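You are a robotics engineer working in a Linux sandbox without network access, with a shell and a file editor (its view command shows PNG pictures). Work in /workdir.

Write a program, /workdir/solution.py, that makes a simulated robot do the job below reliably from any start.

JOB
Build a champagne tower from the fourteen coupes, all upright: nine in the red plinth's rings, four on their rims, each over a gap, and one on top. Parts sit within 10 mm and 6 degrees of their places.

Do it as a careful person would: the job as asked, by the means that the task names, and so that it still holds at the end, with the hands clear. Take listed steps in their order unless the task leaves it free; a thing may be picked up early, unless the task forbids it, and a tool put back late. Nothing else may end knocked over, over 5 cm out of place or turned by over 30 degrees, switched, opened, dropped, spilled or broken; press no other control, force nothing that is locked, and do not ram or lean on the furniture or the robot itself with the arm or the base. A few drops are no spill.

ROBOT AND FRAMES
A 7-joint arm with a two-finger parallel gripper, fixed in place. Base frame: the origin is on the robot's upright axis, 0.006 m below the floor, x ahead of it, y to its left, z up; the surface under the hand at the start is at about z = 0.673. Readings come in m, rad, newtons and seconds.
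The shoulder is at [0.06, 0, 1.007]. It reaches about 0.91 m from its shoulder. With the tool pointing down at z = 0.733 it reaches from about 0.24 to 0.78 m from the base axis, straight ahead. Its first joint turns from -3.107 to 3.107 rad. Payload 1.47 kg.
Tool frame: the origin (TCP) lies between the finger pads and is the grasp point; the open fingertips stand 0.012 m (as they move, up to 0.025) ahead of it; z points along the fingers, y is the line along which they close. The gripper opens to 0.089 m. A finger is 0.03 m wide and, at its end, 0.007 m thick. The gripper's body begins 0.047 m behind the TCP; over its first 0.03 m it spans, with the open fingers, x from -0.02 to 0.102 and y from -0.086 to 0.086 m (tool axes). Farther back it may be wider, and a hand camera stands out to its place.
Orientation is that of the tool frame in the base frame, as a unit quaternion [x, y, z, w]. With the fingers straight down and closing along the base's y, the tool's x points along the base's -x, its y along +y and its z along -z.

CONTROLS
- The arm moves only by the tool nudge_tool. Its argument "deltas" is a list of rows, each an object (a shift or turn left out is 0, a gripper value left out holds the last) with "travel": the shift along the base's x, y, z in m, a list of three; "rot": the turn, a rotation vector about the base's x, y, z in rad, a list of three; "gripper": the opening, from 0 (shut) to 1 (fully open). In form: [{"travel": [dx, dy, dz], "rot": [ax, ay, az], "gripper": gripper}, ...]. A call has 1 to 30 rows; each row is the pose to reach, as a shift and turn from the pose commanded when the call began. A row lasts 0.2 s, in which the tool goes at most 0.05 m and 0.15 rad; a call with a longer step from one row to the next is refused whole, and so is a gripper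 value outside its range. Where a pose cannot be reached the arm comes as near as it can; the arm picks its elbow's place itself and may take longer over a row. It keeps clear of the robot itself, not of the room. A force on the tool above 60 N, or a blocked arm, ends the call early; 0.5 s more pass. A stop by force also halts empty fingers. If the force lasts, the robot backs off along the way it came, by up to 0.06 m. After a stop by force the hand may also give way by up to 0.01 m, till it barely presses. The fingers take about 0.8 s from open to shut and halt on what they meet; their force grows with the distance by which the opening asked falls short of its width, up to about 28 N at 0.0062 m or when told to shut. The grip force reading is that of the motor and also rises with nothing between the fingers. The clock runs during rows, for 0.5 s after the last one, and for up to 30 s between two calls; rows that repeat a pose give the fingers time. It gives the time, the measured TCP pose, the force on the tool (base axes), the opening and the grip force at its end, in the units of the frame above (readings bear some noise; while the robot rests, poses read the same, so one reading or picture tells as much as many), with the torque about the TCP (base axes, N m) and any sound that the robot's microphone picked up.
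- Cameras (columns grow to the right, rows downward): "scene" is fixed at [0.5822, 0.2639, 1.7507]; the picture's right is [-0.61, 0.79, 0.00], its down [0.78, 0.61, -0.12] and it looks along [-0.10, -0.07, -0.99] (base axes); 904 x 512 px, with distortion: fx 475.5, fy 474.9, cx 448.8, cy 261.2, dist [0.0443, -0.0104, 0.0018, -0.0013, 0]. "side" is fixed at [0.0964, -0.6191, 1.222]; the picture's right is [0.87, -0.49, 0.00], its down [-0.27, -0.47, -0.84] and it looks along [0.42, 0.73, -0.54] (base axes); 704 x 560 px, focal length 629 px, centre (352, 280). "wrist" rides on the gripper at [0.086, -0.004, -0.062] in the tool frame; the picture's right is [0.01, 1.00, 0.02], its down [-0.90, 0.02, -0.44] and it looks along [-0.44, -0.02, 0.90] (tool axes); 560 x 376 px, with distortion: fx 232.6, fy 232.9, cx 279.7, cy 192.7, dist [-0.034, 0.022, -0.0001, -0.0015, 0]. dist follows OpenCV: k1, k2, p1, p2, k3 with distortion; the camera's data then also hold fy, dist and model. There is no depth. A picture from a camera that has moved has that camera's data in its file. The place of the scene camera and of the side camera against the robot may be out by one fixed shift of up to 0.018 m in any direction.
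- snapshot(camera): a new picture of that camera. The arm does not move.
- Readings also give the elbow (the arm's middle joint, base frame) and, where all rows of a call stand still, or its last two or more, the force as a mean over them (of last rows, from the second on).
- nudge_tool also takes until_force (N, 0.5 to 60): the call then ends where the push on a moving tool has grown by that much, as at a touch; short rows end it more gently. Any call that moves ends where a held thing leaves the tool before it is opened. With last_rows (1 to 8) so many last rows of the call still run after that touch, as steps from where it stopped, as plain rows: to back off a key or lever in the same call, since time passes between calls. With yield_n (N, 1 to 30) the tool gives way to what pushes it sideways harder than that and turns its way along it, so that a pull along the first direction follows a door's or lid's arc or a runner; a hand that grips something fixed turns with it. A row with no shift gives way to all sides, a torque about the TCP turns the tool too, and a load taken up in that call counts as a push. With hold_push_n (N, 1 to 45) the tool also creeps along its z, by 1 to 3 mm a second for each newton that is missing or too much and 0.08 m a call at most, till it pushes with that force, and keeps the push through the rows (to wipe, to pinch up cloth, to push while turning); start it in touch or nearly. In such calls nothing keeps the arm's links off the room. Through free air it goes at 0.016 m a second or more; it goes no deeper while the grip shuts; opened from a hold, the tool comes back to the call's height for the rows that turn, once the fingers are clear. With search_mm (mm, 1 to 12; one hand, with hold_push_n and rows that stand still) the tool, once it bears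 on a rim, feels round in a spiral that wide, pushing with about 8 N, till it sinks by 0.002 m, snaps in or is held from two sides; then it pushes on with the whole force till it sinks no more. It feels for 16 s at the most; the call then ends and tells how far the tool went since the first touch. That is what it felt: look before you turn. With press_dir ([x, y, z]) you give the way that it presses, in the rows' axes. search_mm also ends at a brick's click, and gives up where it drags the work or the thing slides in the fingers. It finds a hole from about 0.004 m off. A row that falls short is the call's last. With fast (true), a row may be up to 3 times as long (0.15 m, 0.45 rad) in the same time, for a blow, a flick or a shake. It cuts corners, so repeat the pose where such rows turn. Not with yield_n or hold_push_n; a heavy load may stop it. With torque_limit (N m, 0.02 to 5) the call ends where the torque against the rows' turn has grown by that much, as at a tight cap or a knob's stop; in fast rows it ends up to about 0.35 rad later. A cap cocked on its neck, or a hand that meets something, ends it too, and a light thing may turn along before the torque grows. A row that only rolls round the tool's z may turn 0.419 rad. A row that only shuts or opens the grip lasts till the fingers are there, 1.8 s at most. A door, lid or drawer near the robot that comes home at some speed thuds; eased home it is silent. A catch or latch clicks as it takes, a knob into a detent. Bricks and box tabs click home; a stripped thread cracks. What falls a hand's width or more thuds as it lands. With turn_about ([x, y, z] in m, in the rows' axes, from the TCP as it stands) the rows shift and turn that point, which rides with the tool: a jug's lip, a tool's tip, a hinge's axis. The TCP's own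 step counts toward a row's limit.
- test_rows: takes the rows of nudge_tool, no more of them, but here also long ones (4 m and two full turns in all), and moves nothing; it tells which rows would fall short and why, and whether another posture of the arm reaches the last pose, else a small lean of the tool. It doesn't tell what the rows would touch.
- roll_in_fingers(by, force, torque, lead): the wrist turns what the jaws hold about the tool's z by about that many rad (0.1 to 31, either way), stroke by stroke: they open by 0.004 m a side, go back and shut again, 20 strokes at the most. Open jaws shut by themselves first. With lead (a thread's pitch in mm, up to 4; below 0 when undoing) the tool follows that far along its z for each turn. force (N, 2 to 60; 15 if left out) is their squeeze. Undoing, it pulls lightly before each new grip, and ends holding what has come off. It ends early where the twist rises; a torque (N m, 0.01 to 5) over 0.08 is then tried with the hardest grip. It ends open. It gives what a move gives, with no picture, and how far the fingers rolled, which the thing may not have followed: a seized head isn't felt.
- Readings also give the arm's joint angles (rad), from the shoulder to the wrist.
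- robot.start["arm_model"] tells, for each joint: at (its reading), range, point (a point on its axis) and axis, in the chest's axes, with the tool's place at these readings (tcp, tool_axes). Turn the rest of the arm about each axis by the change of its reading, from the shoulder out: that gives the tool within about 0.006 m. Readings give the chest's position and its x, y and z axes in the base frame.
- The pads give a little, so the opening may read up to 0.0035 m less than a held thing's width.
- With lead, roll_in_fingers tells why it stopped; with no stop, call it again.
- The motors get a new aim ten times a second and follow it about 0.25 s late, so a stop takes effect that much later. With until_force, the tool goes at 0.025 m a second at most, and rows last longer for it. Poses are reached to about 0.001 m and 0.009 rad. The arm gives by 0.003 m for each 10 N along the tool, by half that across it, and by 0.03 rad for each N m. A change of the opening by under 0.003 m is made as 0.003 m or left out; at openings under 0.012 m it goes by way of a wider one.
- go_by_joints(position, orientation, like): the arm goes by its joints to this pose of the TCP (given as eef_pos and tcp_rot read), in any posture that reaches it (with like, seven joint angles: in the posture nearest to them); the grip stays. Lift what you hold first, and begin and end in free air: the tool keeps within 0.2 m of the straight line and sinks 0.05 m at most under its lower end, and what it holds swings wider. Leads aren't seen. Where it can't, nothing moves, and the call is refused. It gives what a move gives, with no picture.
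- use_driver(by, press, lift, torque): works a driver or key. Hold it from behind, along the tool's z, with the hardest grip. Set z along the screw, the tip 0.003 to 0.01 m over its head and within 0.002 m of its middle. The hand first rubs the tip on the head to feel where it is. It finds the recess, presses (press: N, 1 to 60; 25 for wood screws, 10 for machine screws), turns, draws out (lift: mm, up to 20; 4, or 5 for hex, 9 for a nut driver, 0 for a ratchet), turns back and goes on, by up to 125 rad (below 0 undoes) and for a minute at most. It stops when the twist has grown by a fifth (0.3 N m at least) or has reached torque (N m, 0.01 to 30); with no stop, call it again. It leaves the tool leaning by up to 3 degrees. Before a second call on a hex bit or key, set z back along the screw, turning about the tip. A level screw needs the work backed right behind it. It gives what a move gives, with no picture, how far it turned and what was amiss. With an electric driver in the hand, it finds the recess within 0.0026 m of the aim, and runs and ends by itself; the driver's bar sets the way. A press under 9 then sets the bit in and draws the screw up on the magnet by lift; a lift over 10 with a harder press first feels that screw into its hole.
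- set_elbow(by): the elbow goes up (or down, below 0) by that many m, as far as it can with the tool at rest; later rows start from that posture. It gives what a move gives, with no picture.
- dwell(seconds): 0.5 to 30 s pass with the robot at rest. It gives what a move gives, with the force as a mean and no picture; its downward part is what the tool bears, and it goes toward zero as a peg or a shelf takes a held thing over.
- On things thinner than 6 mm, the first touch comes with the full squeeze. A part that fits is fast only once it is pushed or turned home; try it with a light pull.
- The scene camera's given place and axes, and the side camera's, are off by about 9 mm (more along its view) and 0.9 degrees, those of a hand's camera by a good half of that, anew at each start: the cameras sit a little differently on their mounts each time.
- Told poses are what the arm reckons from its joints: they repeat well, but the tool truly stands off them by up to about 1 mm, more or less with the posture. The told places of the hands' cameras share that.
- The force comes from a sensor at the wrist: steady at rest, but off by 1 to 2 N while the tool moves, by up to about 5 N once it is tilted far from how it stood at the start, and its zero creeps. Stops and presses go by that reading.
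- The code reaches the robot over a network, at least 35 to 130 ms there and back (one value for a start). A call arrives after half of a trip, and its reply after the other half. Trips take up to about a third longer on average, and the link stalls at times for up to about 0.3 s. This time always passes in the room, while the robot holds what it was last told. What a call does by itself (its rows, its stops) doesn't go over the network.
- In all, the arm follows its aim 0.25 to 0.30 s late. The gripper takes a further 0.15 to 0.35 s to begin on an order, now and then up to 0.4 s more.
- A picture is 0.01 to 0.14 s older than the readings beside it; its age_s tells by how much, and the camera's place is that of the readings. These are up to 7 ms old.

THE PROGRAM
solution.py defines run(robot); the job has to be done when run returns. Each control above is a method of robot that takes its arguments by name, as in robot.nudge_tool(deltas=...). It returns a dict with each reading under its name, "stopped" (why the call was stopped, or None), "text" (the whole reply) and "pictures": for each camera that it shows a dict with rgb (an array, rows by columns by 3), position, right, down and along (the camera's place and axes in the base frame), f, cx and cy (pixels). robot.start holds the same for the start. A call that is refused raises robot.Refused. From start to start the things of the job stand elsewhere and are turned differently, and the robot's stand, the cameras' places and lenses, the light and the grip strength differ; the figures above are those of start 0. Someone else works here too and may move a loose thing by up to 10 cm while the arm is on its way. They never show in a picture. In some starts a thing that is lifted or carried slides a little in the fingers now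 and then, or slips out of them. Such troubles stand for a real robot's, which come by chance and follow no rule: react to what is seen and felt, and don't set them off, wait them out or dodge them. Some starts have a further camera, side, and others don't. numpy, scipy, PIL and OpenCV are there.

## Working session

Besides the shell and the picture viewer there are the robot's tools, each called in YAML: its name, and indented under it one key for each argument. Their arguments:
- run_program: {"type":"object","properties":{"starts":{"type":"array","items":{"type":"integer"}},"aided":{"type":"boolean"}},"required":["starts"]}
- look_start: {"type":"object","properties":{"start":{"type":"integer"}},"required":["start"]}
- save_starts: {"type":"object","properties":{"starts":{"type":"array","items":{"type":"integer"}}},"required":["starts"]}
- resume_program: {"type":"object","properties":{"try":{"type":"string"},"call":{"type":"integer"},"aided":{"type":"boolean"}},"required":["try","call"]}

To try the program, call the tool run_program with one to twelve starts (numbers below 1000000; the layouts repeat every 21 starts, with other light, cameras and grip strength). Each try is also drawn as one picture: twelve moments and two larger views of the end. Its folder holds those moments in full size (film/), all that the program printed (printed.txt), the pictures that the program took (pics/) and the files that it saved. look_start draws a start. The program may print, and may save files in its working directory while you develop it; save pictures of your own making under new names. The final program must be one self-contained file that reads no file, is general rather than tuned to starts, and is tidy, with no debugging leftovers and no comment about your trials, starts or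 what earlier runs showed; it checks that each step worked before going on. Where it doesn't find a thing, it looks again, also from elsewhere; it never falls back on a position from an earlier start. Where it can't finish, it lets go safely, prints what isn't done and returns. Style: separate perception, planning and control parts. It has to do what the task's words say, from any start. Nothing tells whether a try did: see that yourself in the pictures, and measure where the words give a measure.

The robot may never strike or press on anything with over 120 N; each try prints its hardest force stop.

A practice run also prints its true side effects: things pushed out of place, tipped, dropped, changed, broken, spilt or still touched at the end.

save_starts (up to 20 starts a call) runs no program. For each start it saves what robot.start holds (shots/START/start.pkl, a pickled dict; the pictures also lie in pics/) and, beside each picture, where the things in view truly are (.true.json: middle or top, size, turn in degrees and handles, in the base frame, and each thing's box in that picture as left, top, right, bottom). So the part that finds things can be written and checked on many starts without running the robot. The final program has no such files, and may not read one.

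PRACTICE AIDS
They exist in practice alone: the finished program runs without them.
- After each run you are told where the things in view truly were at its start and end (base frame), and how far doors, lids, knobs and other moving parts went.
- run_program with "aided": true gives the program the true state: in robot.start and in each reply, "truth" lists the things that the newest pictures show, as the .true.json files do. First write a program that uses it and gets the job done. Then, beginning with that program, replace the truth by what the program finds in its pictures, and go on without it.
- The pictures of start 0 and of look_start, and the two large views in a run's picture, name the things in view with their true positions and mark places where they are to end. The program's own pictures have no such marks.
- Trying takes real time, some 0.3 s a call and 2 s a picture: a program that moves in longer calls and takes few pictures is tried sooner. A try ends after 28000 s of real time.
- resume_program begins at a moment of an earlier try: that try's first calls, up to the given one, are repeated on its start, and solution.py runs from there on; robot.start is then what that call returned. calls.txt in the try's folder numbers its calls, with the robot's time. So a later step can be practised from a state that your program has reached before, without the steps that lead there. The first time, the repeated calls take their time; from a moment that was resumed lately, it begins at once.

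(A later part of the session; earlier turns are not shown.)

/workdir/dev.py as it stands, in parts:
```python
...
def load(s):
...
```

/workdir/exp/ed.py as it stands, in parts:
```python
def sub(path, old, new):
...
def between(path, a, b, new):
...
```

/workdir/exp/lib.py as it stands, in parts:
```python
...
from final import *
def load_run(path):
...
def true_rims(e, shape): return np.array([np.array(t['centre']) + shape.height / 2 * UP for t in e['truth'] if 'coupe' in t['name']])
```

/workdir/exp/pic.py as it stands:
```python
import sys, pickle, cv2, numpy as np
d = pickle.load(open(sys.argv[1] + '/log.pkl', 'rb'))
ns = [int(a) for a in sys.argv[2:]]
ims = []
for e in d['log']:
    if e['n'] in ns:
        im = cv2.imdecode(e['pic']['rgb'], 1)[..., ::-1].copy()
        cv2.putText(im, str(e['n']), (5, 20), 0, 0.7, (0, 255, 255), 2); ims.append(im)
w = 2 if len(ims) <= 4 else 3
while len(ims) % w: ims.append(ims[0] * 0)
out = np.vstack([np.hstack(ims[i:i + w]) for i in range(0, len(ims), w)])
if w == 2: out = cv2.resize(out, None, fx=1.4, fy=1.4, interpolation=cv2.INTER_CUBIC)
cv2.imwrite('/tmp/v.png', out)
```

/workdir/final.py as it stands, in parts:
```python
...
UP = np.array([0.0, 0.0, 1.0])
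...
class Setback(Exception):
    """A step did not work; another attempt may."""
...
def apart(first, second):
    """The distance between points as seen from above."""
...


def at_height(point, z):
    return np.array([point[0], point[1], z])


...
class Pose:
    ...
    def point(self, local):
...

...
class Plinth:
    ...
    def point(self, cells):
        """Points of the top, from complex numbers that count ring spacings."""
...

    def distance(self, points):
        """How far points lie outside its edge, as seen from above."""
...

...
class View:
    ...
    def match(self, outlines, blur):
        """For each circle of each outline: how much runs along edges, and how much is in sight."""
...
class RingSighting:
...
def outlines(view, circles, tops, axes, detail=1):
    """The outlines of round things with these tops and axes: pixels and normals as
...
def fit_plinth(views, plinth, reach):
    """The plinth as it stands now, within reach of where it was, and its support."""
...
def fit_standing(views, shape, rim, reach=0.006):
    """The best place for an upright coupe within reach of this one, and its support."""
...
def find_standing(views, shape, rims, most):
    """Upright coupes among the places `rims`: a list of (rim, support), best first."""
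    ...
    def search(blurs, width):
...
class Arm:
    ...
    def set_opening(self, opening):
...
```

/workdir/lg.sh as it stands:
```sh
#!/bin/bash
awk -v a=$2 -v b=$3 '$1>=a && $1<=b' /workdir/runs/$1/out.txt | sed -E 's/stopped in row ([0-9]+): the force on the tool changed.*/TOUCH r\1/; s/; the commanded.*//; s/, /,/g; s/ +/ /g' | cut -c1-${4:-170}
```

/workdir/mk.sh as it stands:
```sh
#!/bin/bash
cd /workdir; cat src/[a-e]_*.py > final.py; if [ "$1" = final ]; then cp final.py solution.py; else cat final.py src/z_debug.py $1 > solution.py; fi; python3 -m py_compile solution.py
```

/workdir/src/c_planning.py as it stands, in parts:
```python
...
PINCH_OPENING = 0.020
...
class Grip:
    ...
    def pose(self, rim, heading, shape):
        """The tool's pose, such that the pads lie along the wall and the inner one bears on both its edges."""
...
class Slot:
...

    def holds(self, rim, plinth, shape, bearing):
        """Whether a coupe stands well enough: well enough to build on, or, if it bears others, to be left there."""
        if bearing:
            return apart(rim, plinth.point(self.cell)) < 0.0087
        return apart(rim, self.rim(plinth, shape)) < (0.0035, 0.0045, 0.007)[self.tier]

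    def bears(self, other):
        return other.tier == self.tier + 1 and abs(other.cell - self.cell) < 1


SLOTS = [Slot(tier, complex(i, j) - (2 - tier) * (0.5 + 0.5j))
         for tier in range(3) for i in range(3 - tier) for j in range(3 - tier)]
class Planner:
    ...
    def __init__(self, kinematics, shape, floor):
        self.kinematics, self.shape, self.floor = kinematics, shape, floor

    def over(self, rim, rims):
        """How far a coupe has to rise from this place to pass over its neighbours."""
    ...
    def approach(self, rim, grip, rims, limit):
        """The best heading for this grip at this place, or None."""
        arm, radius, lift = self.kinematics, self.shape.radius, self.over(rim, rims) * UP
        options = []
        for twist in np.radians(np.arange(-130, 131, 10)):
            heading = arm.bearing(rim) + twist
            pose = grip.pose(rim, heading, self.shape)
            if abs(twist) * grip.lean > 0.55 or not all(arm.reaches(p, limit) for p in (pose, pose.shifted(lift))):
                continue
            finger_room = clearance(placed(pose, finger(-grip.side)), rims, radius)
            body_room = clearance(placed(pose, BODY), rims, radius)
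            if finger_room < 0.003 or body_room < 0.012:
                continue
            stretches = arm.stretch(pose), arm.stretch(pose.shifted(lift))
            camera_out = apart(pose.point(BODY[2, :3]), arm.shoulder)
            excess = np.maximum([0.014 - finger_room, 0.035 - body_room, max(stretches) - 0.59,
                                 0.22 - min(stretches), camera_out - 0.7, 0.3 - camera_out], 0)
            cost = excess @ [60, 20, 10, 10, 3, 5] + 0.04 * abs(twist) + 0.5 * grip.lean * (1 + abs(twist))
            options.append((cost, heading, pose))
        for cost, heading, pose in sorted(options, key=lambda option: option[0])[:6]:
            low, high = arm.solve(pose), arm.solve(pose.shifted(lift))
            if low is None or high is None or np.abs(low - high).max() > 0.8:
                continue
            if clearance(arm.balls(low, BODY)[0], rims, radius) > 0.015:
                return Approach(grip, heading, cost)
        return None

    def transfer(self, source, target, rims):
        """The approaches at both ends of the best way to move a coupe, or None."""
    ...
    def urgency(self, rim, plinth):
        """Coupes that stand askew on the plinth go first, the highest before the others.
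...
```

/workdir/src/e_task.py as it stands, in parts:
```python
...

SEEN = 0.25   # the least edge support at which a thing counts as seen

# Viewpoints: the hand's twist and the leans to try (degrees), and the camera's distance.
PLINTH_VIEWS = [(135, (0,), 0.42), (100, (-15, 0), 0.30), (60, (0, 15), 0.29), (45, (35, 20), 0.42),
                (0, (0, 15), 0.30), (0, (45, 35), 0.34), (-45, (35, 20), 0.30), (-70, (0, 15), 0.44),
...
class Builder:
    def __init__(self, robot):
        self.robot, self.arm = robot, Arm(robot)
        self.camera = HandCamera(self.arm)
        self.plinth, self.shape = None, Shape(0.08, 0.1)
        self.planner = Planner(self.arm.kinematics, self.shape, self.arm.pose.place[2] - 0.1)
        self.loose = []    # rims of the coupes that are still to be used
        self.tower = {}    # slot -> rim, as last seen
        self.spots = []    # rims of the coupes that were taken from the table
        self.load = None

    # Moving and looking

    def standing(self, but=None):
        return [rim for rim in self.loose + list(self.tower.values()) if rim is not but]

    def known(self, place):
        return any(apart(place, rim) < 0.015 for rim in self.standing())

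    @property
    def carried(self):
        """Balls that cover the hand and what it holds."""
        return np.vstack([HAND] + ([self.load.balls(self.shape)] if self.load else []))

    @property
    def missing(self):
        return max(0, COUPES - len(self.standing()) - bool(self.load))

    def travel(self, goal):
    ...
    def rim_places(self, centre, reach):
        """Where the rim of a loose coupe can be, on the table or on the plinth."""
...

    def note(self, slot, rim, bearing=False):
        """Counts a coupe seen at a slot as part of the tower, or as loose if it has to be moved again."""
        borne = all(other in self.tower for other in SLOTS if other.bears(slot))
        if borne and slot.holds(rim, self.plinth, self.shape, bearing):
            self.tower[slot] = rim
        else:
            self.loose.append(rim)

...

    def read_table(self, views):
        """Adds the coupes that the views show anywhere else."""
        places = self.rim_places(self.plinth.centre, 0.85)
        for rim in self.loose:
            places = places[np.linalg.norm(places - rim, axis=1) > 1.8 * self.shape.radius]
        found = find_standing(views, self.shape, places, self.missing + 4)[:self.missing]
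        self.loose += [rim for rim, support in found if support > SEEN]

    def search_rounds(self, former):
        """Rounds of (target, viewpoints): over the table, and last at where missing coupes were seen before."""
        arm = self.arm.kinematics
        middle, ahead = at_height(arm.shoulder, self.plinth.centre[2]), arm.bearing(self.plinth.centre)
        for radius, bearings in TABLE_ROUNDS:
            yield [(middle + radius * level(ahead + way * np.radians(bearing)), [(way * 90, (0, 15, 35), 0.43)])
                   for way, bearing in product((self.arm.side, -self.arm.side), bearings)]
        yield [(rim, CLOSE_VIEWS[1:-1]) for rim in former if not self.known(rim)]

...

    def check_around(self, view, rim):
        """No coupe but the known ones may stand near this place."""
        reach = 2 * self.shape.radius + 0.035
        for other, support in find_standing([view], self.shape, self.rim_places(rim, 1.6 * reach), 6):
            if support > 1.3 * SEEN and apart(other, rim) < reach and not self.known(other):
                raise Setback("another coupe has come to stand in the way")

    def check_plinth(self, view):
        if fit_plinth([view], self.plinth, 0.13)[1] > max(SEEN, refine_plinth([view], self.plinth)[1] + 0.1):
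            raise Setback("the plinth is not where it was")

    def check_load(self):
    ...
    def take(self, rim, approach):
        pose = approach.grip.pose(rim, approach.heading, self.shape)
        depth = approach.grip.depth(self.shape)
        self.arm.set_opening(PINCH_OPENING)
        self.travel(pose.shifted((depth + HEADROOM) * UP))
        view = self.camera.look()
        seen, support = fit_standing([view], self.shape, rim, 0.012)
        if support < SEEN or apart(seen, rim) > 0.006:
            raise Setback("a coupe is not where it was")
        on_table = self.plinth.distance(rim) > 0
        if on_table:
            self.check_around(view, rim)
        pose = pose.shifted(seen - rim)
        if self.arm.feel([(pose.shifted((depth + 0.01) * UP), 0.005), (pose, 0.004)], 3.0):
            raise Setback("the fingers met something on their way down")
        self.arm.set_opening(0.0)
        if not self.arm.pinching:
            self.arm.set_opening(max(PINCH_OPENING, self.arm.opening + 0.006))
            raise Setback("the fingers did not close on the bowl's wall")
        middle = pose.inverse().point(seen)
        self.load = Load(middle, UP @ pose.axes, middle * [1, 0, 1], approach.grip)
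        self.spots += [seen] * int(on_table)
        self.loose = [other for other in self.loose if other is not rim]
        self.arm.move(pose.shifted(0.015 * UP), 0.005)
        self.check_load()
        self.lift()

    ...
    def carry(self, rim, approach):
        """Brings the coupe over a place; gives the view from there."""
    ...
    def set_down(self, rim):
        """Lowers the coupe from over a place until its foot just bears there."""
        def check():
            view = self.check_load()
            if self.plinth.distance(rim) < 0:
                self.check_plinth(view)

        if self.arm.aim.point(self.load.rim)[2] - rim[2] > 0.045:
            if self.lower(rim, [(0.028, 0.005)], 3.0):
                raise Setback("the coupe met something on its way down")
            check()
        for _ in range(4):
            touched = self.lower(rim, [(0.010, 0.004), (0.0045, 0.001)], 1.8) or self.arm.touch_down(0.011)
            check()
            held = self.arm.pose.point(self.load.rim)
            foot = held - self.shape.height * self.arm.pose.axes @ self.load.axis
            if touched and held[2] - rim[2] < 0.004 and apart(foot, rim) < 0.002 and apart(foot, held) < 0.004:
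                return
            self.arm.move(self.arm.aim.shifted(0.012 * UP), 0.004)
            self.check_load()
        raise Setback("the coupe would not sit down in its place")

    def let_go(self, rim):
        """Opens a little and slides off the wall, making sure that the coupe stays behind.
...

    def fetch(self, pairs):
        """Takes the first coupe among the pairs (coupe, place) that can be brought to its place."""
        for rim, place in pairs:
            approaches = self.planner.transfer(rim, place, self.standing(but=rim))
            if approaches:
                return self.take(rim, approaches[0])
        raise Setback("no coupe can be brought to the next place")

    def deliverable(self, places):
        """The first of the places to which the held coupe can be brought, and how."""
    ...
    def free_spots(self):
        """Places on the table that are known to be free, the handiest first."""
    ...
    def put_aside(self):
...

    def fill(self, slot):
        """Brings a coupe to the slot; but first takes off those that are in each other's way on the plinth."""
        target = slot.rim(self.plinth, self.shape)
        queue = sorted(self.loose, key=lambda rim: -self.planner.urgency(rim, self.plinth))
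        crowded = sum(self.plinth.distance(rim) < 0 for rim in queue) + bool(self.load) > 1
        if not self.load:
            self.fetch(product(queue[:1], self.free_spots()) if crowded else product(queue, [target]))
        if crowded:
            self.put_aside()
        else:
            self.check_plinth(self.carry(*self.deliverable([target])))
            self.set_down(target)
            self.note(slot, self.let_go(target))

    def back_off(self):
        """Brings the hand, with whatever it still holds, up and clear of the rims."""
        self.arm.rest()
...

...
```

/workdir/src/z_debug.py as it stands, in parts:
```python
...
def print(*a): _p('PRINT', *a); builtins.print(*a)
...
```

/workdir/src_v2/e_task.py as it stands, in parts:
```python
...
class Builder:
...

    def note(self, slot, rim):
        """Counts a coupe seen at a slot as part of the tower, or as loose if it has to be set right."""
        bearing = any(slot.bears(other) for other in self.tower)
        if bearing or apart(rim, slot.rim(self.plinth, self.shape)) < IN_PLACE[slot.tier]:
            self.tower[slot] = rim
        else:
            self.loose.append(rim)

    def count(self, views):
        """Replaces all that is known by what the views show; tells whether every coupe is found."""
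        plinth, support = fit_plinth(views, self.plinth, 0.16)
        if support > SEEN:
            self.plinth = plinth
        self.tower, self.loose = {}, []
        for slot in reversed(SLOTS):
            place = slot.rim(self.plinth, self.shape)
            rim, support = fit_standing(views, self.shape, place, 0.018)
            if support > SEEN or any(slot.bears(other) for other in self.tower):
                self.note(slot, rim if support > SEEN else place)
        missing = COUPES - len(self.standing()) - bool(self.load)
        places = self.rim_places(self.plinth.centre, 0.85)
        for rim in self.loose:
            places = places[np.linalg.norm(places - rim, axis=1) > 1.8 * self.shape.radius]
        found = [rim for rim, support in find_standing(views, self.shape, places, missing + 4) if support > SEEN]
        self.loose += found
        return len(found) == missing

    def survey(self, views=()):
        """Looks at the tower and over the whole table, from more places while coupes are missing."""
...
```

View /tmp/v.png

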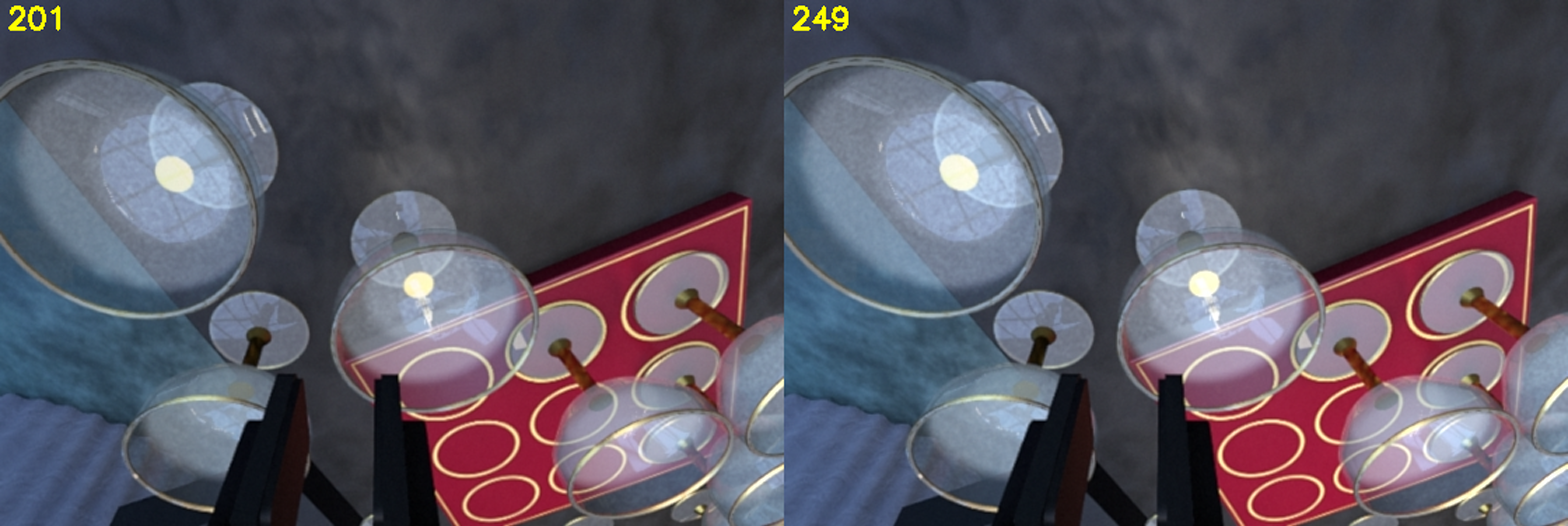

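```bash
cd /workdir && python3 - <<'EOF'
import sys; sys.path.insert(0, 'exp')
from lib import *
log, plinth, shape, view, cam = load_run('runs/016_start8')
e = [e for e in log if e['n'] == 201][0]; v = view(e)
b = Builder.__new__(Builder); b.plinth, b.shape = plinth, shape
b.tower = {i: r for i, r in enumerate(true_rims(e, shape)) if plinth.distance(r) < 0}
class K: shoulder = np.array([0.06, 0, 1])
class A: kinematics = K
b.arm = A
rim = np.array([0.3841, 0.4886, 0.8848])
for r, s in find_standing([v], shape, b.rim_places(rim, 1.6 * (2 * shape.radius + 0.035)), 6):
    f, si = v.match(outlines(v, shape.circles, r[None], UP, 2), 0)
    print(np.round(r, 3), round(s, 2), 'd', round(apart(r, rim), 3), 'plinth', round(plinth.distance(r), 3), np.round(f / np.maximum(si, 1e-3), 2), np.round(si, 2))
d = pickle.load(open('runs/016_start3/log.pkl', 'rb'))
for t in d['trace']:
    if 252 <= t['n'] <= 258:
        c = min((c for c in t['truth'] if 'coupe' in c['name']), key=lambda c: apart(c['centre'], np.array([0.46, 0.54, 0])))
        print(t['n'], t['time'], t['eef_pos'], c['centre'], c['tilt'], c['yaw'])
print(c)
EOF
./lg.sh 016_start4 255 340 | grep -vE 'plinth' | cut -c1-150 | tail -32
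```

```text
[0.272 0.466 0.885] 0.65 d 0.115 plinth 0.042 [[0.6  0.31 0.7  0.83]] [[0.24 0.13 0.14 0.27]]
[0.384 0.488 0.885] 0.57 d 0.001 plinth 0.058 [[0.57 0.73 0.43 0.55]] [[0.42 0.13 0.14 0.28]]
[0.313 0.579 0.885] 0.56 d 0.115 plinth 0.15 [[0.64 0.71 0.21 0.55]] [[0.37 0.13 0.14 0.28]]
[0.371 0.377 0.9  ] 0.35 d 0.112 plinth -0.053 [[ 0.28 -0.02  0.08  0.76]] [[0.18 0.13 0.14 0.24]]
[0.218 0.417 0.885] 0.25 d 0.181 plinth 0.097 [[0.46 0.08 0.23 0.21]] [[0.11 0.08 0.14 0.18]]
[0.458 0.464 0.885] 0.17 d 0.078 plinth 0.033 [[ 0.27  0.2  -0.02  0.11]] [[0.45 0.13 0.14 0.28]]
252 354.4 [0.4465, 0.5401, 0.8111] [0.47, 0.572, 0.754] 1 79.0
254 356.0 [0.4466, 0.54, 0.8976] [0.436, 0.509, 0.74] 1 82.0
255 357.1 [0.4466, 0.5403, 0.8976] [0.436, 0.508, 0.74] 0 82.0
256 359.1 [0.4467, 0.5399, 0.9569] [0.436, 0.508, 0.74] 0 82.0
257 360.6 [0.6198, 0.207, 0.9418] [0.436, 0.508, 0.74] 0 82.0
258 361.6 [0.6191, 0.2091, 0.9417] [0.436, 0.508, 0.74] 0 82.0
{'name': 'champagne coupe', 'centre': [0.436, 0.508, 0.74], 'size': [0.086, 0.084, 0.097], 'yaw': 82.0, 'tilt': 0, 'foot_top_z': [0.691, 0.789]}
 270 421.4 TOUCH True sank 5.6 [0.03,0.03,0.75,0.84]
 271 421.4 held moved [1.9,0.0,2.1] turned 0.3 tilt 0.3 sup 0.57 true-est [-1.2,-0.3,-1.0] tilt 0
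 272 423.9 . nudge [0.4909,0.2282,0.9181] F [0.0,0.1,-2.1] op 0.0064 q [0.4,0.1,0.1,2.1,0.1,1.0,-0.1] 
 273 423.9 held moved [-1.9,-0.0,-2.2] turned 0.3 tilt 0.1 sup 0.60 true-est [1.3,-0.1,0.9] tilt 0
 274 426.5 . nudge 1.8 [0.4907,0.2282,0.9136] F [0.2,0.0,-1.8] op 0.0064 q [0.4,0.1,0.1,2.1,0.1,1.0,-0.1] 
 301 467.0 TOUCH True sank 7.6 [-0.05,-0.12,1.39,1.85]
 302 467.0 held moved [1.9,-0.0,2.2] turned 0.3 tilt 0.3 sup 0.57 true-est [-0.8,-0.2,-1.1] tilt 0
 303 469.6 . nudge [0.4911,0.2284,0.9177] F [0.3,-0.2,-1.9] op 0.0064 q [0.4,0.1,0.1,2.1,0.1,1.0,-0.1] 
 304 469.6 held moved [-2.0,0.0,-2.2] turned 0.3 tilt 0.2 sup 0.61 true-est [1.3,0.7,1.4] tilt 0
 305 472.2 . nudge 1.8 [0.4909,0.2284,0.9141] F [0.4,-0.1,-2.0] op 0.0064 q [0.4,0.1,0.1,2.1,0.1,1.0,-0.1] 
 336 518.5 TOUCH True sank 8.0 [0.38,0.32,1.73,2.27]
 337 518.5 held moved [1.9,0.0,2.2] turned 0.2 tilt 0.4 sup 0.57 true-est [-1.0,-0.3,-1.2] tilt 0
 338 520.9 . nudge [0.4913,0.2277,0.9175] F [0.2,-0.3,-1.5] op 0.0064 q [0.4,0.1,0.1,2.1,0.1,1.0,-0.1] 
 339 520.9 held moved [-2.0,0.0,-2.3] turned 0.3 tilt 0.1 sup 0.62 true-est [0.9,0.6,1.7] tilt 0
 339 520.9 PRINT Looking again: the coupe would not sit down in its place.
```

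```bash
cd /workdir && for d in runs/016_*; do echo -n "$(basename $d) "; grep 'TOUCH [TF]' $d/out.txt | awk '{printf "%s%s/%s ", ($4=="True"?"":"F"), $6, $NF}' | tr -d ']'; echo; done
```

```text
016_start1 5.0/1.62 4.4/0.74 3.2/0.92 4.5/1.23 4.6/1.24 4.7/1.01 3.7/1.42 4.0/1.56 4.3/1.21 3.4/0.89 4.2/0.45 3.9/0.82 6.4/1.89 5.1/2.05 
016_start11 1.7/0.62 4.2/3.88 2.7/0.51 5.4/0.62 4.8/1.4 4.8/1.15 3.0/1.4 4.2/0.79 5.7/1.0 5.8/1.34 4.2/0.94 5.6/1.24 3.6/0.7 5.1/0.91 5.0/0.66 
016_start12 3.5/1.02 2.5/0.71 3.6/3.42 3.4/3.09 3.9/0.73 3.2/0.81 3.4/1.02 3.3/0.41 4.2/3.52 6.2/2.99 6.9/2.85 6.8/0.66 7.0/0.64 4.9/0.5 
016_start13 3.9/1.19 5.8/1.7 5.3/2.67 5.4/0.47 3.9/1.8 6.2/2.48 6.5/0.61 6.2/2.2 6.1/2.96 3.6/1.24 5.9/0.66 6.0/2.7 6.5/1.69 6.4/1.71 5.8/0.6 6.4/2.46 5.1/2.54 
016_start14 5.1/3.3 4.0/0.4 4.3/0.96 5.0/3.42 4.9/0.87 5.6/3.61 3.0/0.66 4.7/3.11 4.2/0.88 4.9/0.6 6.2/0.56 4.1/1.19 6.0/0.59 5.6/0.74 7.3/0.62 
016_start3 2.1/0.55 3.1/0.49 3.1/1.9 3.4/1.82 3.2/1.02 3.3/1.42 3.2/1.96 3.5/1.19 3.2/1.56 3.2/1.76 4.2/1.44 3.7/0.54 3.8/1.69 3.0/1.19 4.8/1.53 
016_start4 2.3/2.04 3.6/1.42 3.2/1.47 2.9/0.68 2.6/1.58 4.7/1.66 5.6/0.84 7.6/1.85 8.0/2.27 3.0/0.5 4.8/0.53 4.6/0.94 3.5/0.63 4.9/1.14 4.6/1.46 5.0/1.03 4.9/1.37 4.7/1.5 2.4/0.8 4.1/1.61 4.2/1.31 
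016_start5 3.9/2.97 1.8/1.42 3.2/0.84 3.5/3.11 3.5/2.38 3.2/3.22 3.0/0.62 3.0/3.0 3.1/0.68 3.6/0.49 3.9/2.88 3.6/0.64 3.5/3.1 4.0/1.08 
016_start6 4.4/1.99 3.4/1.46 3.7/1.4 3.1/1.16 3.6/1.31 0.3/0.1 3.0/1.37 4.4/1.58 0.3/0.52 3.9/1.79 4.4/1.62 4.3/0.8 3.0/1.96 4.0/1.48 
016_start7 4.3/1.52 3.8/0.49 4.8/3.18 5.0/0.8 6.7/0.5 4.8/0.87 4.7/3.09 6.4/0.76 4.5/0.9 6.3/2.64 4.9/2.21 5.1/0.58 6.5/2.32 5.1/0.82 
016_start8 3.9/2.06 2.8/1.12 3.3/2.93 3.0/0.55 
016_start9 3.2/1.16 3.7/0.36 4.6/1.13 4.0/0.75 3.9/1.37 4.5/1.1 4.1/0.6 4.2/0.93 4.7/1.06 4.5/0.48 4.3/1.26 3.8/0.8 3.9/1.24 3.4/0.49 
```

```bash
cd /workdir && cat > exp/margins.py <<'EOF'
import sys, re, glob, numpy as np
for run in sorted(glob.glob('/workdir/runs/%s_*' % sys.argv[1]), key=lambda s: int(s.split('start')[1])):
    pl, st, tw, gh, fd, nv = [], [], [], [], [], []
    for l in open(run + '/out.txt'):
        m = re.search(r'plinth 1 .* sup (\S+) here (\S+)', l)
        if m: pl.append(float(m[1]) - max(0.25, float(m[2]) + 0.1))
        m = re.search(r'stand 1 (0.012|0.015) .* sup (\S+)', l)
        if m: st.append(float(m[2]))
        m = re.search(r'stand (\d+) 0.02 (\[.*?\]) sup (\S+)(?: true-est (\[.*?\]))?', l)
        if m:
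            e = np.linalg.norm(eval(m[4] or m[2])); s = float(m[3]); nv.append(int(m[1]))
            (tw if (e < 0.03e3 if m[4] else s > 0.2) else gh).append((s, e))
    print(run.split('/')[-1], 'plinth alarm margin %.2f' % max(pl), 'single', sorted(st)[:3], 'tower sup>%.2f err<%.1f ghost<%.2f views>=%d' % (min(s for s, e in tw or [(9, 0)]), max(e for s, e in tw or [(9, 0)]), max(s for s, e in gh), min(nv)))
EOF
python3 exp/margins.py 016; ./lg.sh 016_start1 62 67 200
```

```text
016_start1 plinth alarm margin -0.06 single [0.44, 0.45, 0.45] tower sup>0.09 err<4.1 ghost<0.14 views>=4
016_start3 plinth alarm margin -0.05 single [0.35, 0.36, 0.37] tower sup>0.08 err<4.2 ghost<0.11 views>=4
016_start4 plinth alarm margin -0.05 single [0.49, 0.49, 0.51] tower sup>0.09 err<24.7 ghost<0.14 views>=4
016_start5 plinth alarm margin -0.05 single [0.09, 0.44, 0.44] tower sup>0.04 err<27.4 ghost<0.12 views>=3
016_start6 plinth alarm margin -0.08 single [0.05, 0.4, 0.42] tower sup>0.08 err<2.2 ghost<0.11 views>=6
016_start7 plinth alarm margin -0.06 single [0.37, 0.44, 0.45] tower sup>0.05 err<13.7 ghost<0.12 views>=4
016_start8 plinth alarm margin -0.10 single [0.49, 0.51, 0.52] tower sup>0.44 err<1.0 ghost<0.13 views>=6
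016_start9 plinth alarm margin -0.05 single [0.38, 0.38, 0.41] tower sup>0.07 err<2.1 ghost<0.10 views>=6
016_start11 plinth alarm margin -0.07 single [0.37, 0.39, 0.39] tower sup>0.06 err<26.9 ghost<0.12 views>=4
016_start12 plinth alarm margin -0.05 single [0.04, 0.43, 0.46] tower sup>0.04 err<7.6 ghost<0.12 views>=4
016_start13 plinth alarm margin -0.06 single [0.37, 0.39, 0.39] tower sup>0.11 err<2.6 ghost<0.08 views>=6
016_start14 plinth alarm margin -0.06 single [0.43, 0.43, 0.43] tower sup>0.11 err<1.6 ghost<0.11 views>=6
 64 89.8 REFUSED go_by_joints it found no way there; nothing moved {'position': [-0.09188117499239162,0.3533486264403836,1.2103850585899116],'orientation': [-0.06897480037162917,0.9976184024534099,0.0
 65 95.0 . nudge [-0.0831,0.3565,1.2104] F [0.1,-0.1,0.1] op 0.0888 q [3.0,-0.3,-0.8,1.5,-0.3,1.8,-1.1] EXTRA {'out of reach,approached as far as the arm can': "row 12 (row 12: the arm would meet the 
 65 95.0 PRINT Leaving out a view: a move ended early (out of reach).
 65 95.0 plinth 18 [0.0,0.0] sup 0.80 here 0.80 [372.5,243.5,883.5] 34.5 [[0.373,0.244,34.0]]
 65 95.0 stand 18 0.02 [-6.3,20.7,0.0] sup 0.08 true-est [-155.2,157.8,-246.3] tilt 0
 65 95.0 stand 18 0.02 [-21.3,-11.7,0.0] sup 0.05 true-est [-151.4,129.9,-132.8] tilt 0
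 65 95.0 stand 18 0.02 [-17.1,-14.4,0.0] sup 0.06 true-est [135.2,-134.8,-132.8] tilt 0
 65 95.0 stand 18 0.02 [-13.2,-6.0,0.0] sup 0.05 true-est [-175.0,56.3,-132.8] tilt 0
 65 95.0 stand 18 0.02 [16.5,-20.7,0.0] sup 0.05 true-est [173.2,-79.4,-132.8] tilt 0
 65 95.0 stand 18 0.02 [10.5,12.6,0.0] sup 0.07 true-est [-48.5,139.2,-19.3] tilt 0
 65 95.0 stand 18 0.02 [-2.4,-2.7,0.0] sup 0.08 true-est [153.3,132.1,-19.3] tilt 0
 65 95.0 stand 18 0.02 [-14.4,12.0,0.0] sup 0.06 true-est [72.2,-150.0,-19.3] tilt 0
 65 95.0 stand 18 0.02 [-2.1,6.6,0.0] sup 0.10 true-est [-110.3,100.3,-19.3] tilt 0
 65 95.0 stand 18 0.02 [9.3,-3.0,0.0] sup 0.12 true-est [169.2,-157.5,-19.3] tilt 0
 65 95.0 stand 18 0.02 [19.8,0.6,0.0] sup 0.08 true-est [109.6,-89.5,-19.3] tilt 0
 65 95.0 stand 18 0.02 [8.1,18.0,0.0] sup 0.09 true-est [-135.9,21.0,-19.3] tilt 0
 65 95.0 stand 18 0.02 [18.6,0.6,0.0] sup 0.07 true-est [-195.5,110.0,-19.3] tilt 0
 65 95.0 stand 18 0.02 [14.7,20.1,0.0] sup 0.05 true-est [186.3,-59.9,-19.3] tilt 0
 65 95.0 found 18 [0.6,0.59,0.57,0.55,0.54,0.54,0.53,0.52,0.5,0.49,0.49,0.49,0.48,0.46,0.12,0.12,0.12,0.11]
 65 95.0 CHOOSE 0 [594.3,422.0,978.1] lean 30 side 1 tw 0 cost 0.32
 66 107.9 . nudge [-0.0835,0.3567,1.2105] F [0.1,-0.2,0.0] op 0.0196 q [3.0,-0.3,-0.8,1.5,-0.3,1.8,-1.1] 
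 67 112.0 . go_by [0.5663,0.4496,1.0362] F [-0.1,0.1,-0.5] op 0.0196 q [0.8,0.3,-0.0,1.6,-0.1,0.7,0.1] 
```

```bash
cd /workdir && cat > exp/towers.py <<'EOF'
import sys, re, glob, numpy as np
for run in sorted(glob.glob('/workdir/runs/%s_*' % sys.argv[1]), key=lambda s: int(s.split('start')[1])):
    rows = []
    for l in open(run + '/out.txt'):
        m = re.search(r'stand (\d+) 0.02 (\[.*?\]) sup (\S+) true-est (\[.*?\])', l)
        if m: rows.append((int(l.split()[0]), int(m[1]), float(m[3]), np.linalg.norm(eval(m[4]))))
    for i in range(0, len(rows), 14):
        g = rows[i:i + 14]; there = [r for r in g if r[3] < 32]
        if len(there) >= 9: print(run.split('_')[-1][5:], g[0][0], 'v%d' % g[0][1], ' '.join('%d%s' % (100 * r[2], '(%.0f)' % r[3] if r[3] > 2.5 else '') for r in there))
EOF
python3 exp/towers.py 016; python3 - <<'EOF'
import pickle
d = pickle.load(open('/workdir/runs/016_start5/log.pkl', 'rb')); ns = [e['n'] for e in d['log']][-3:]
import os; os.system('python3 exp/pic.py runs/016_start5 ' + ' '.join(map(str, ns + [[e['n'] for e in d['log']][-4]])))
EOF
```

```text
1 394 v6 52 53 52 51 44 49 52 48 49
1 554 v6 48 47 45 48 34 28 33 28 20 27 28 22 28
1 601 v4 43 28 28 34 32 27 18 25 14 9(4) 17 19 22 28
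3 533 v6 44 41 42 44 33 41 42 45 44
3 698 v6 42 41 39 40 27 19 22 25 16 25 24 20 24
3 745 v4 38 28 22 30 27 28 14 21 22 8(4) 15 28 20 24
4 621 v6 51 51 49 50 46 49 50 53 50
4 797 v6 49 50 50 52 39 26 36 26 16 23 32 22 32
4 844 v4 59 32 32 38 41 34 11(25) 34 9 24(3) 15 35 16 36
5 461 v6 51 51 47 48 48 47 44 45 48
5 598 v4 45 46 43 45 28 17 25 23 23 26 22 23 24
5 641 v3 53 24 32 35 40 14 11 26 11 4(27) 30 26 32 31
6 427 v6 49 48 47 50 42 45 48 46 47
6 595 v6 42 45 44 44 36 25 33 28 16 26 30 22 27
6 647 v6 46 35 34 33 32 31 25 28 25 8 23 26 21 26
7 456 v6 44 42 42 39 39 40 44 43 41
7 625 v5 40 39 39 39 23 18 27 18 15 27 19 19 24
7 676 v4 44 24 28 28 30 19 12(5) 25 10 5(14) 14 23 19 28
9 420 v6 44 42 40 42 35 41 44 41 40
9 588 v6 41 39 43 41 31 25 30 22 11 22 28 17 26
9 639 v6 39 31 33 26 27 28 25 28 14 7 18 23 12 22
11 446 v6 42 43 43 43 37 44 41 41 41
11 626 v6 41 44 41 43 27 22 27 24 8 23 24 18 22
11 673 v4 46 26 27 30 31 27 6(27) 28 12(26) 21 7(5) 28 7(25) 30
12 405 v6 48 48 46 50 42 48 48(3) 49 48
12 429 v6 48 49 47 51 42 48 48(3) 50 48
12 453 v14 49 45 47 47 42 47 47 47 47
12 641 v6 43 45 45 43 34 28 28 26 18 23 31(3) 22 28
12 685 v4 47(3) 30 36 36 42 28 16 34 4 19(8) 14 27 14 28
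13 528 v6 37 38 38 35 38 36 38 38 40
13 705 v6 38 40 38 41 27 19 23 18(3) 11 20 23 17 21
13 759 v6 41 28 28 26 30 21 14 25 15 16 20 22 15 21
14 475 v6 46 46 43 48 39 46 46 48 45
14 664 v6 44 46 44 45 30 23 30 21 13 25 26 19 26
14 722 v6 41 35 36 30 31 27 21 30 22 11 20 26 18 22
```

View /tmp/v.png

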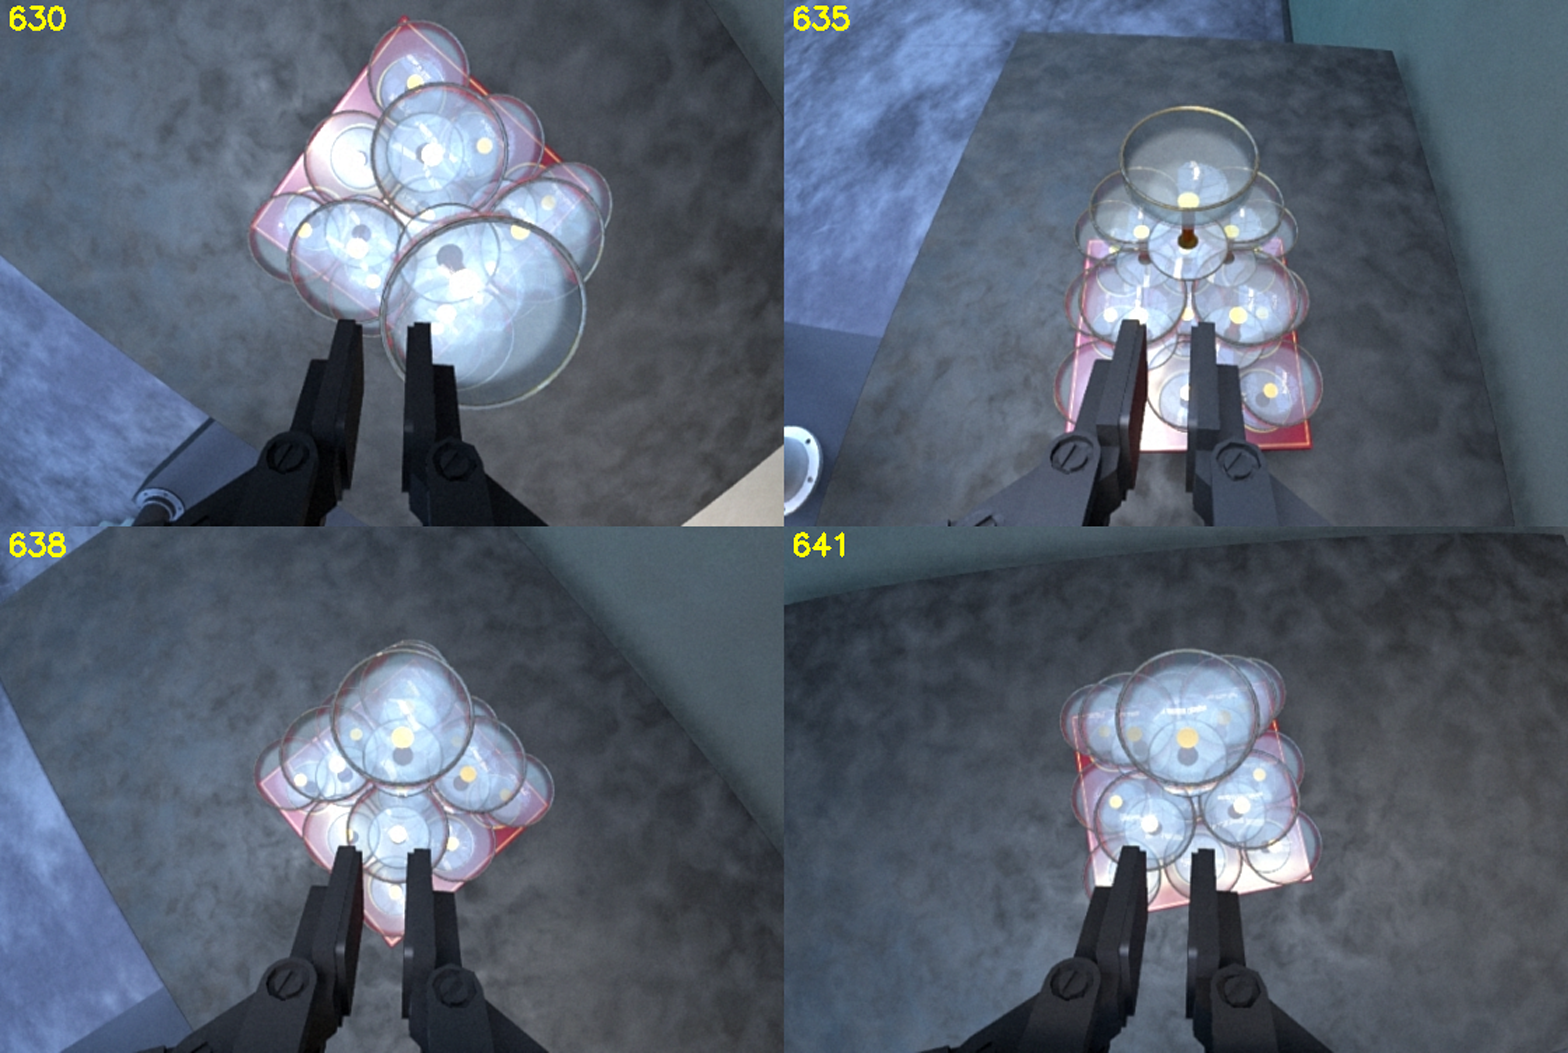

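```bash
cd /workdir && for d in runs/016_*; do echo -n "$(basename $d):$(grep -c CHOOSE $d/out.txt) "; done; echo; python3 - <<'EOF'
import sys; sys.path.insert(0, 'exp')
from ed import *
between('c', '    def holds(self', '    def bears(self', '')
sub('e', '''SEEN = 0.25   # the least edge support at which a thing counts as seen
''', '''SEEN = 0.25         # the least edge support at which a thing counts as seen
IN_PLACE = 0.0085   # how far off its place a coupe may stay
WELL_SET = 0.004    # a coupe that is set down farther off gets a second try
''')
between('e', '    def note(self', '    def read_table', '''    def note(self, slot, rim):
        """Counts a coupe seen at a slot as part of the tower, or as loose if it has to be moved again."""
        borne = all(other in self.tower for other in SLOTS if other.bears(slot))
        if borne and apart(rim, self.plinth.point(slot.cell)) < IN_PLACE:
            self.tower[slot] = rim
        else:
            self.loose.append(rim)

    def read_tower(self, views):
        """Replaces all that is known by what the views show on the plinth.
        Coupes under others are faint, so they count as moved only where that is plain to see."""
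        plinth, support = fit_plinth(views, self.plinth, 0.16)
        if support > SEEN:
            self.plinth = plinth
        seen = {}
        for slot in reversed(SLOTS):
            place = slot.rim(self.plinth, self.shape)
            rim, support = fit_standing(views, self.shape, place, 0.02)
            if any(slot.bears(other) for other in seen):
                moved = support > max(0.8 * SEEN, fit_standing(views, self.shape, place, 0.002)[1] + 0.08)
                seen[slot] = rim if moved else place
            elif support > SEEN or (slot in self.tower and support > 0.7 * SEEN):
                seen[slot] = rim if support > SEEN else place
        self.tower, self.loose = {}, []
        for slot in reversed(seen):
            self.note(slot, seen[slot])

''')
between('e', '    def check_around(self', '    def check_plinth', '''    def check_around(self, view, rim):
        """No coupe but the known ones may stand on the table near this place.
        A single view can mislead, so each place raises doubt only once."""
        reach = 2 * self.shape.radius + 0.035
        places = self.rim_places(rim, 1.6 * reach)
        for other, support in find_standing([view], self.shape, places[self.plinth.distance(places) > 0], 6):
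            if support > 1.3 * SEEN and apart(other, rim) < reach and not among(other, self.standing() + self.doubted):
                self.doubted.append(other)
                raise Setback("another coupe has come to stand in the way")

''')
between('e', '    def known(self', '    @property', '')
sub('e', 'if not self.known(rim)]', 'if not among(rim, self.loose)]')
sub('a', '''def at_height(point, z):''', '''def among(point, others, within=0.015):
    return any(np.linalg.norm(point - other) < within for other in others)


def at_height(point, z):''')
sub('e', '''        self.load = None

    # Moving''', '''        self.doubted = []  # places where a single view seemed to show a further coupe
        self.set_twice = set()
        self.load = None

    # Moving''')
sub('e', '''        on_table = self.plinth.distance(rim) > 0
        if on_table:
            self.check_around(view, rim)
''', '''        self.check_around(view, rim)
''')
sub('e', "        self.spots += [seen] * int(on_table)\n", "        self.spots.append(seen)\n")
sub('e', "# rims of the coupes that were taken from the table", "# places from which coupes were taken")
sub('e', '''        for _ in range(4):
            touched = self.lower''', '''        for play in (0.0028, 0.0035, 0.0045, 0.0055):
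            touched = self.lower''')
sub('e', "held[2] - rim[2] < 0.004 and apart(foot, rim) < 0.002 and apart(foot, held) < 0.004:", "apart(foot, rim) < play and max(held[2] - rim[2], apart(foot, held)) < play + 0.0015:")
sub('e', '''        self.arm.set_opening(PINCH_OPENING)
        self.travel(pose.shifted''', '''        self.planner.tried.append(np.r_[rim, pose.place])
        self.arm.set_opening(PINCH_OPENING)
        self.travel(pose.shifted''')
sub('c', '''        self.kinematics, self.shape, self.floor = kinematics, shape, floor
''', '''        self.kinematics, self.shape, self.floor = kinematics, shape, floor
        self.tried = []    # rim and tool of each pinch so far: a new attempt prefers another side
''')
sub('c', '''            options.append((cost, heading, pose))''', '''            cost += 0.25 * among(np.r_[rim, pose.place], self.tried, 0.025)
            options.append((cost, heading, pose))''')
between('e', '    def fill(self', '    def back_off', '''    def put_in(self, slot):
        target = slot.rim(self.plinth, self.shape)
        self.check_plinth(self.carry(*self.deliverable([target])))
        self.set_down(target)
        rim = self.let_go(target)
        askew = apart(rim, target) > WELL_SET and slot != SLOTS[-1] and slot not in self.set_twice
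        if askew and self.planner.transfer(rim, target, self.standing()):
            self.set_twice.add(slot)
            self.loose.append(rim)
        else:
            self.note(slot, rim)

    def fill(self, slot):
        """Brings a coupe to the slot, first any that stands astray on the plinth.
        Where several do, they are taken off it from the top down."""
        queue = sorted(self.loose, key=lambda rim: -self.planner.urgency(rim, self.plinth))
        astray = [rim for rim in queue if self.plinth.distance(rim) < 0]
        crowded = len(astray) + bool(self.load) > 1
        if not self.load:
            self.fetch(astray[:1] or queue, self.free_spots() if crowded else [slot.rim(self.plinth, self.shape)])
        if crowded:
            self.put_aside()
        else:
            self.put_in(slot)

''')
sub('e', '''    def fetch(self, pairs):
        """Takes the first coupe among the pairs (coupe, place) that can be brought to its place."""
        for rim, place in pairs:''', '''    def fetch(self, rims, places):
        """Takes the first of the coupes that can be brought to one of the places."""
        for rim, place in product(rims, places):''')
EOF
./mk.sh; cat exp/t5.py | head -40
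```

```text
016_start1:14 016_start11:14 016_start12:15 016_start13:14 016_start14:14 016_start3:17 016_start4:15 016_start5:15 016_start6:15 016_start7:14 016_start8:8 016_start9:14 
import sys,time; sys.path.insert(0,'.')
from final import *
from dev import load
for s in range(21):
    d,c,p=load(s); k=Kinematics(d); P=Plinth(np.r_[p['centre'][:2],p['foot_top_z'][1]],np.radians(p['yaw']),0.303*p['size'][0]); sh=Shape(P.pitch,c[0]['size'][2])
    pl=Planner(k,sh,c[0]['foot_top_z'][1]); loose=[np.r_[t['centre'][:2],t['foot_top_z'][1]] for t in c]; tower={}; o=[]; t0=time.time(); cur=None
    while len(tower)<14:
        sl=pl.next_slot([x for x in SLOTS if x not in tower],P); tg=sl.rim(P,sh)
        for n,r in enumerate(sorted(loose,key=lambda r:-pl.urgency(r,P))):
            rims=[x for x in loose if x is not r]+list(tower.values()); a=pl.transfer(r,tg,rims)
            if a: break
        else: o.append('FAIL'); break
        g=a[0].grip.pose(r,a[0].heading,sh); e=a[1].grip.pose(tg,a[1].heading,sh); li=g.inverse(); ld=Load(li.point(r),li.axes@UP,None,None,None)
        ok=(cur is None or pl.route(k.solve(cur),cur,g.shifted(.046*UP),np.zeros((0,4)),rims+[r])) and pl.route(k.solve(g.shifted(pl.over(r,rims)*UP)),g.shifted(pl.over(r,rims)*UP),e.shifted(pl.over(tg,rims)*UP),ld.balls(sh),rims); cur=e.shifted(.046*UP)
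        o.append('%s%d/%.1f%s'%('*'*n,round(np.degrees(a[0].grip.lean)),a[0].cost+a[1].cost,'' if ok else 'NOROUTE')); loose=[x for x in loose if x is not r]; tower[sl]=tg
    print(s,' '.join(o),'%.0fs'%(time.time()-t0))
```

```bash
cd /workdir && ./mk.sh && grep -n "def put_in\|def among\|WELL_SET\|doubted" solution.py | head
```

```text
53:def among(point, others, within=0.015):
846:WELL_SET = 0.004    # a coupe that is set down farther off gets a second try
890:        self.doubted = []  # places where a single view seemed to show a further coupe
1067:            if support > 1.3 * SEEN and apart(other, rim) < reach and not among(other, self.standing() + self.doubted):
1068:                self.doubted.append(other)
1217:    def put_in(self, slot):
1222:        askew = apart(rim, target) > WELL_SET and slot != SLOTS[-1] and slot not in self.set_twice
```

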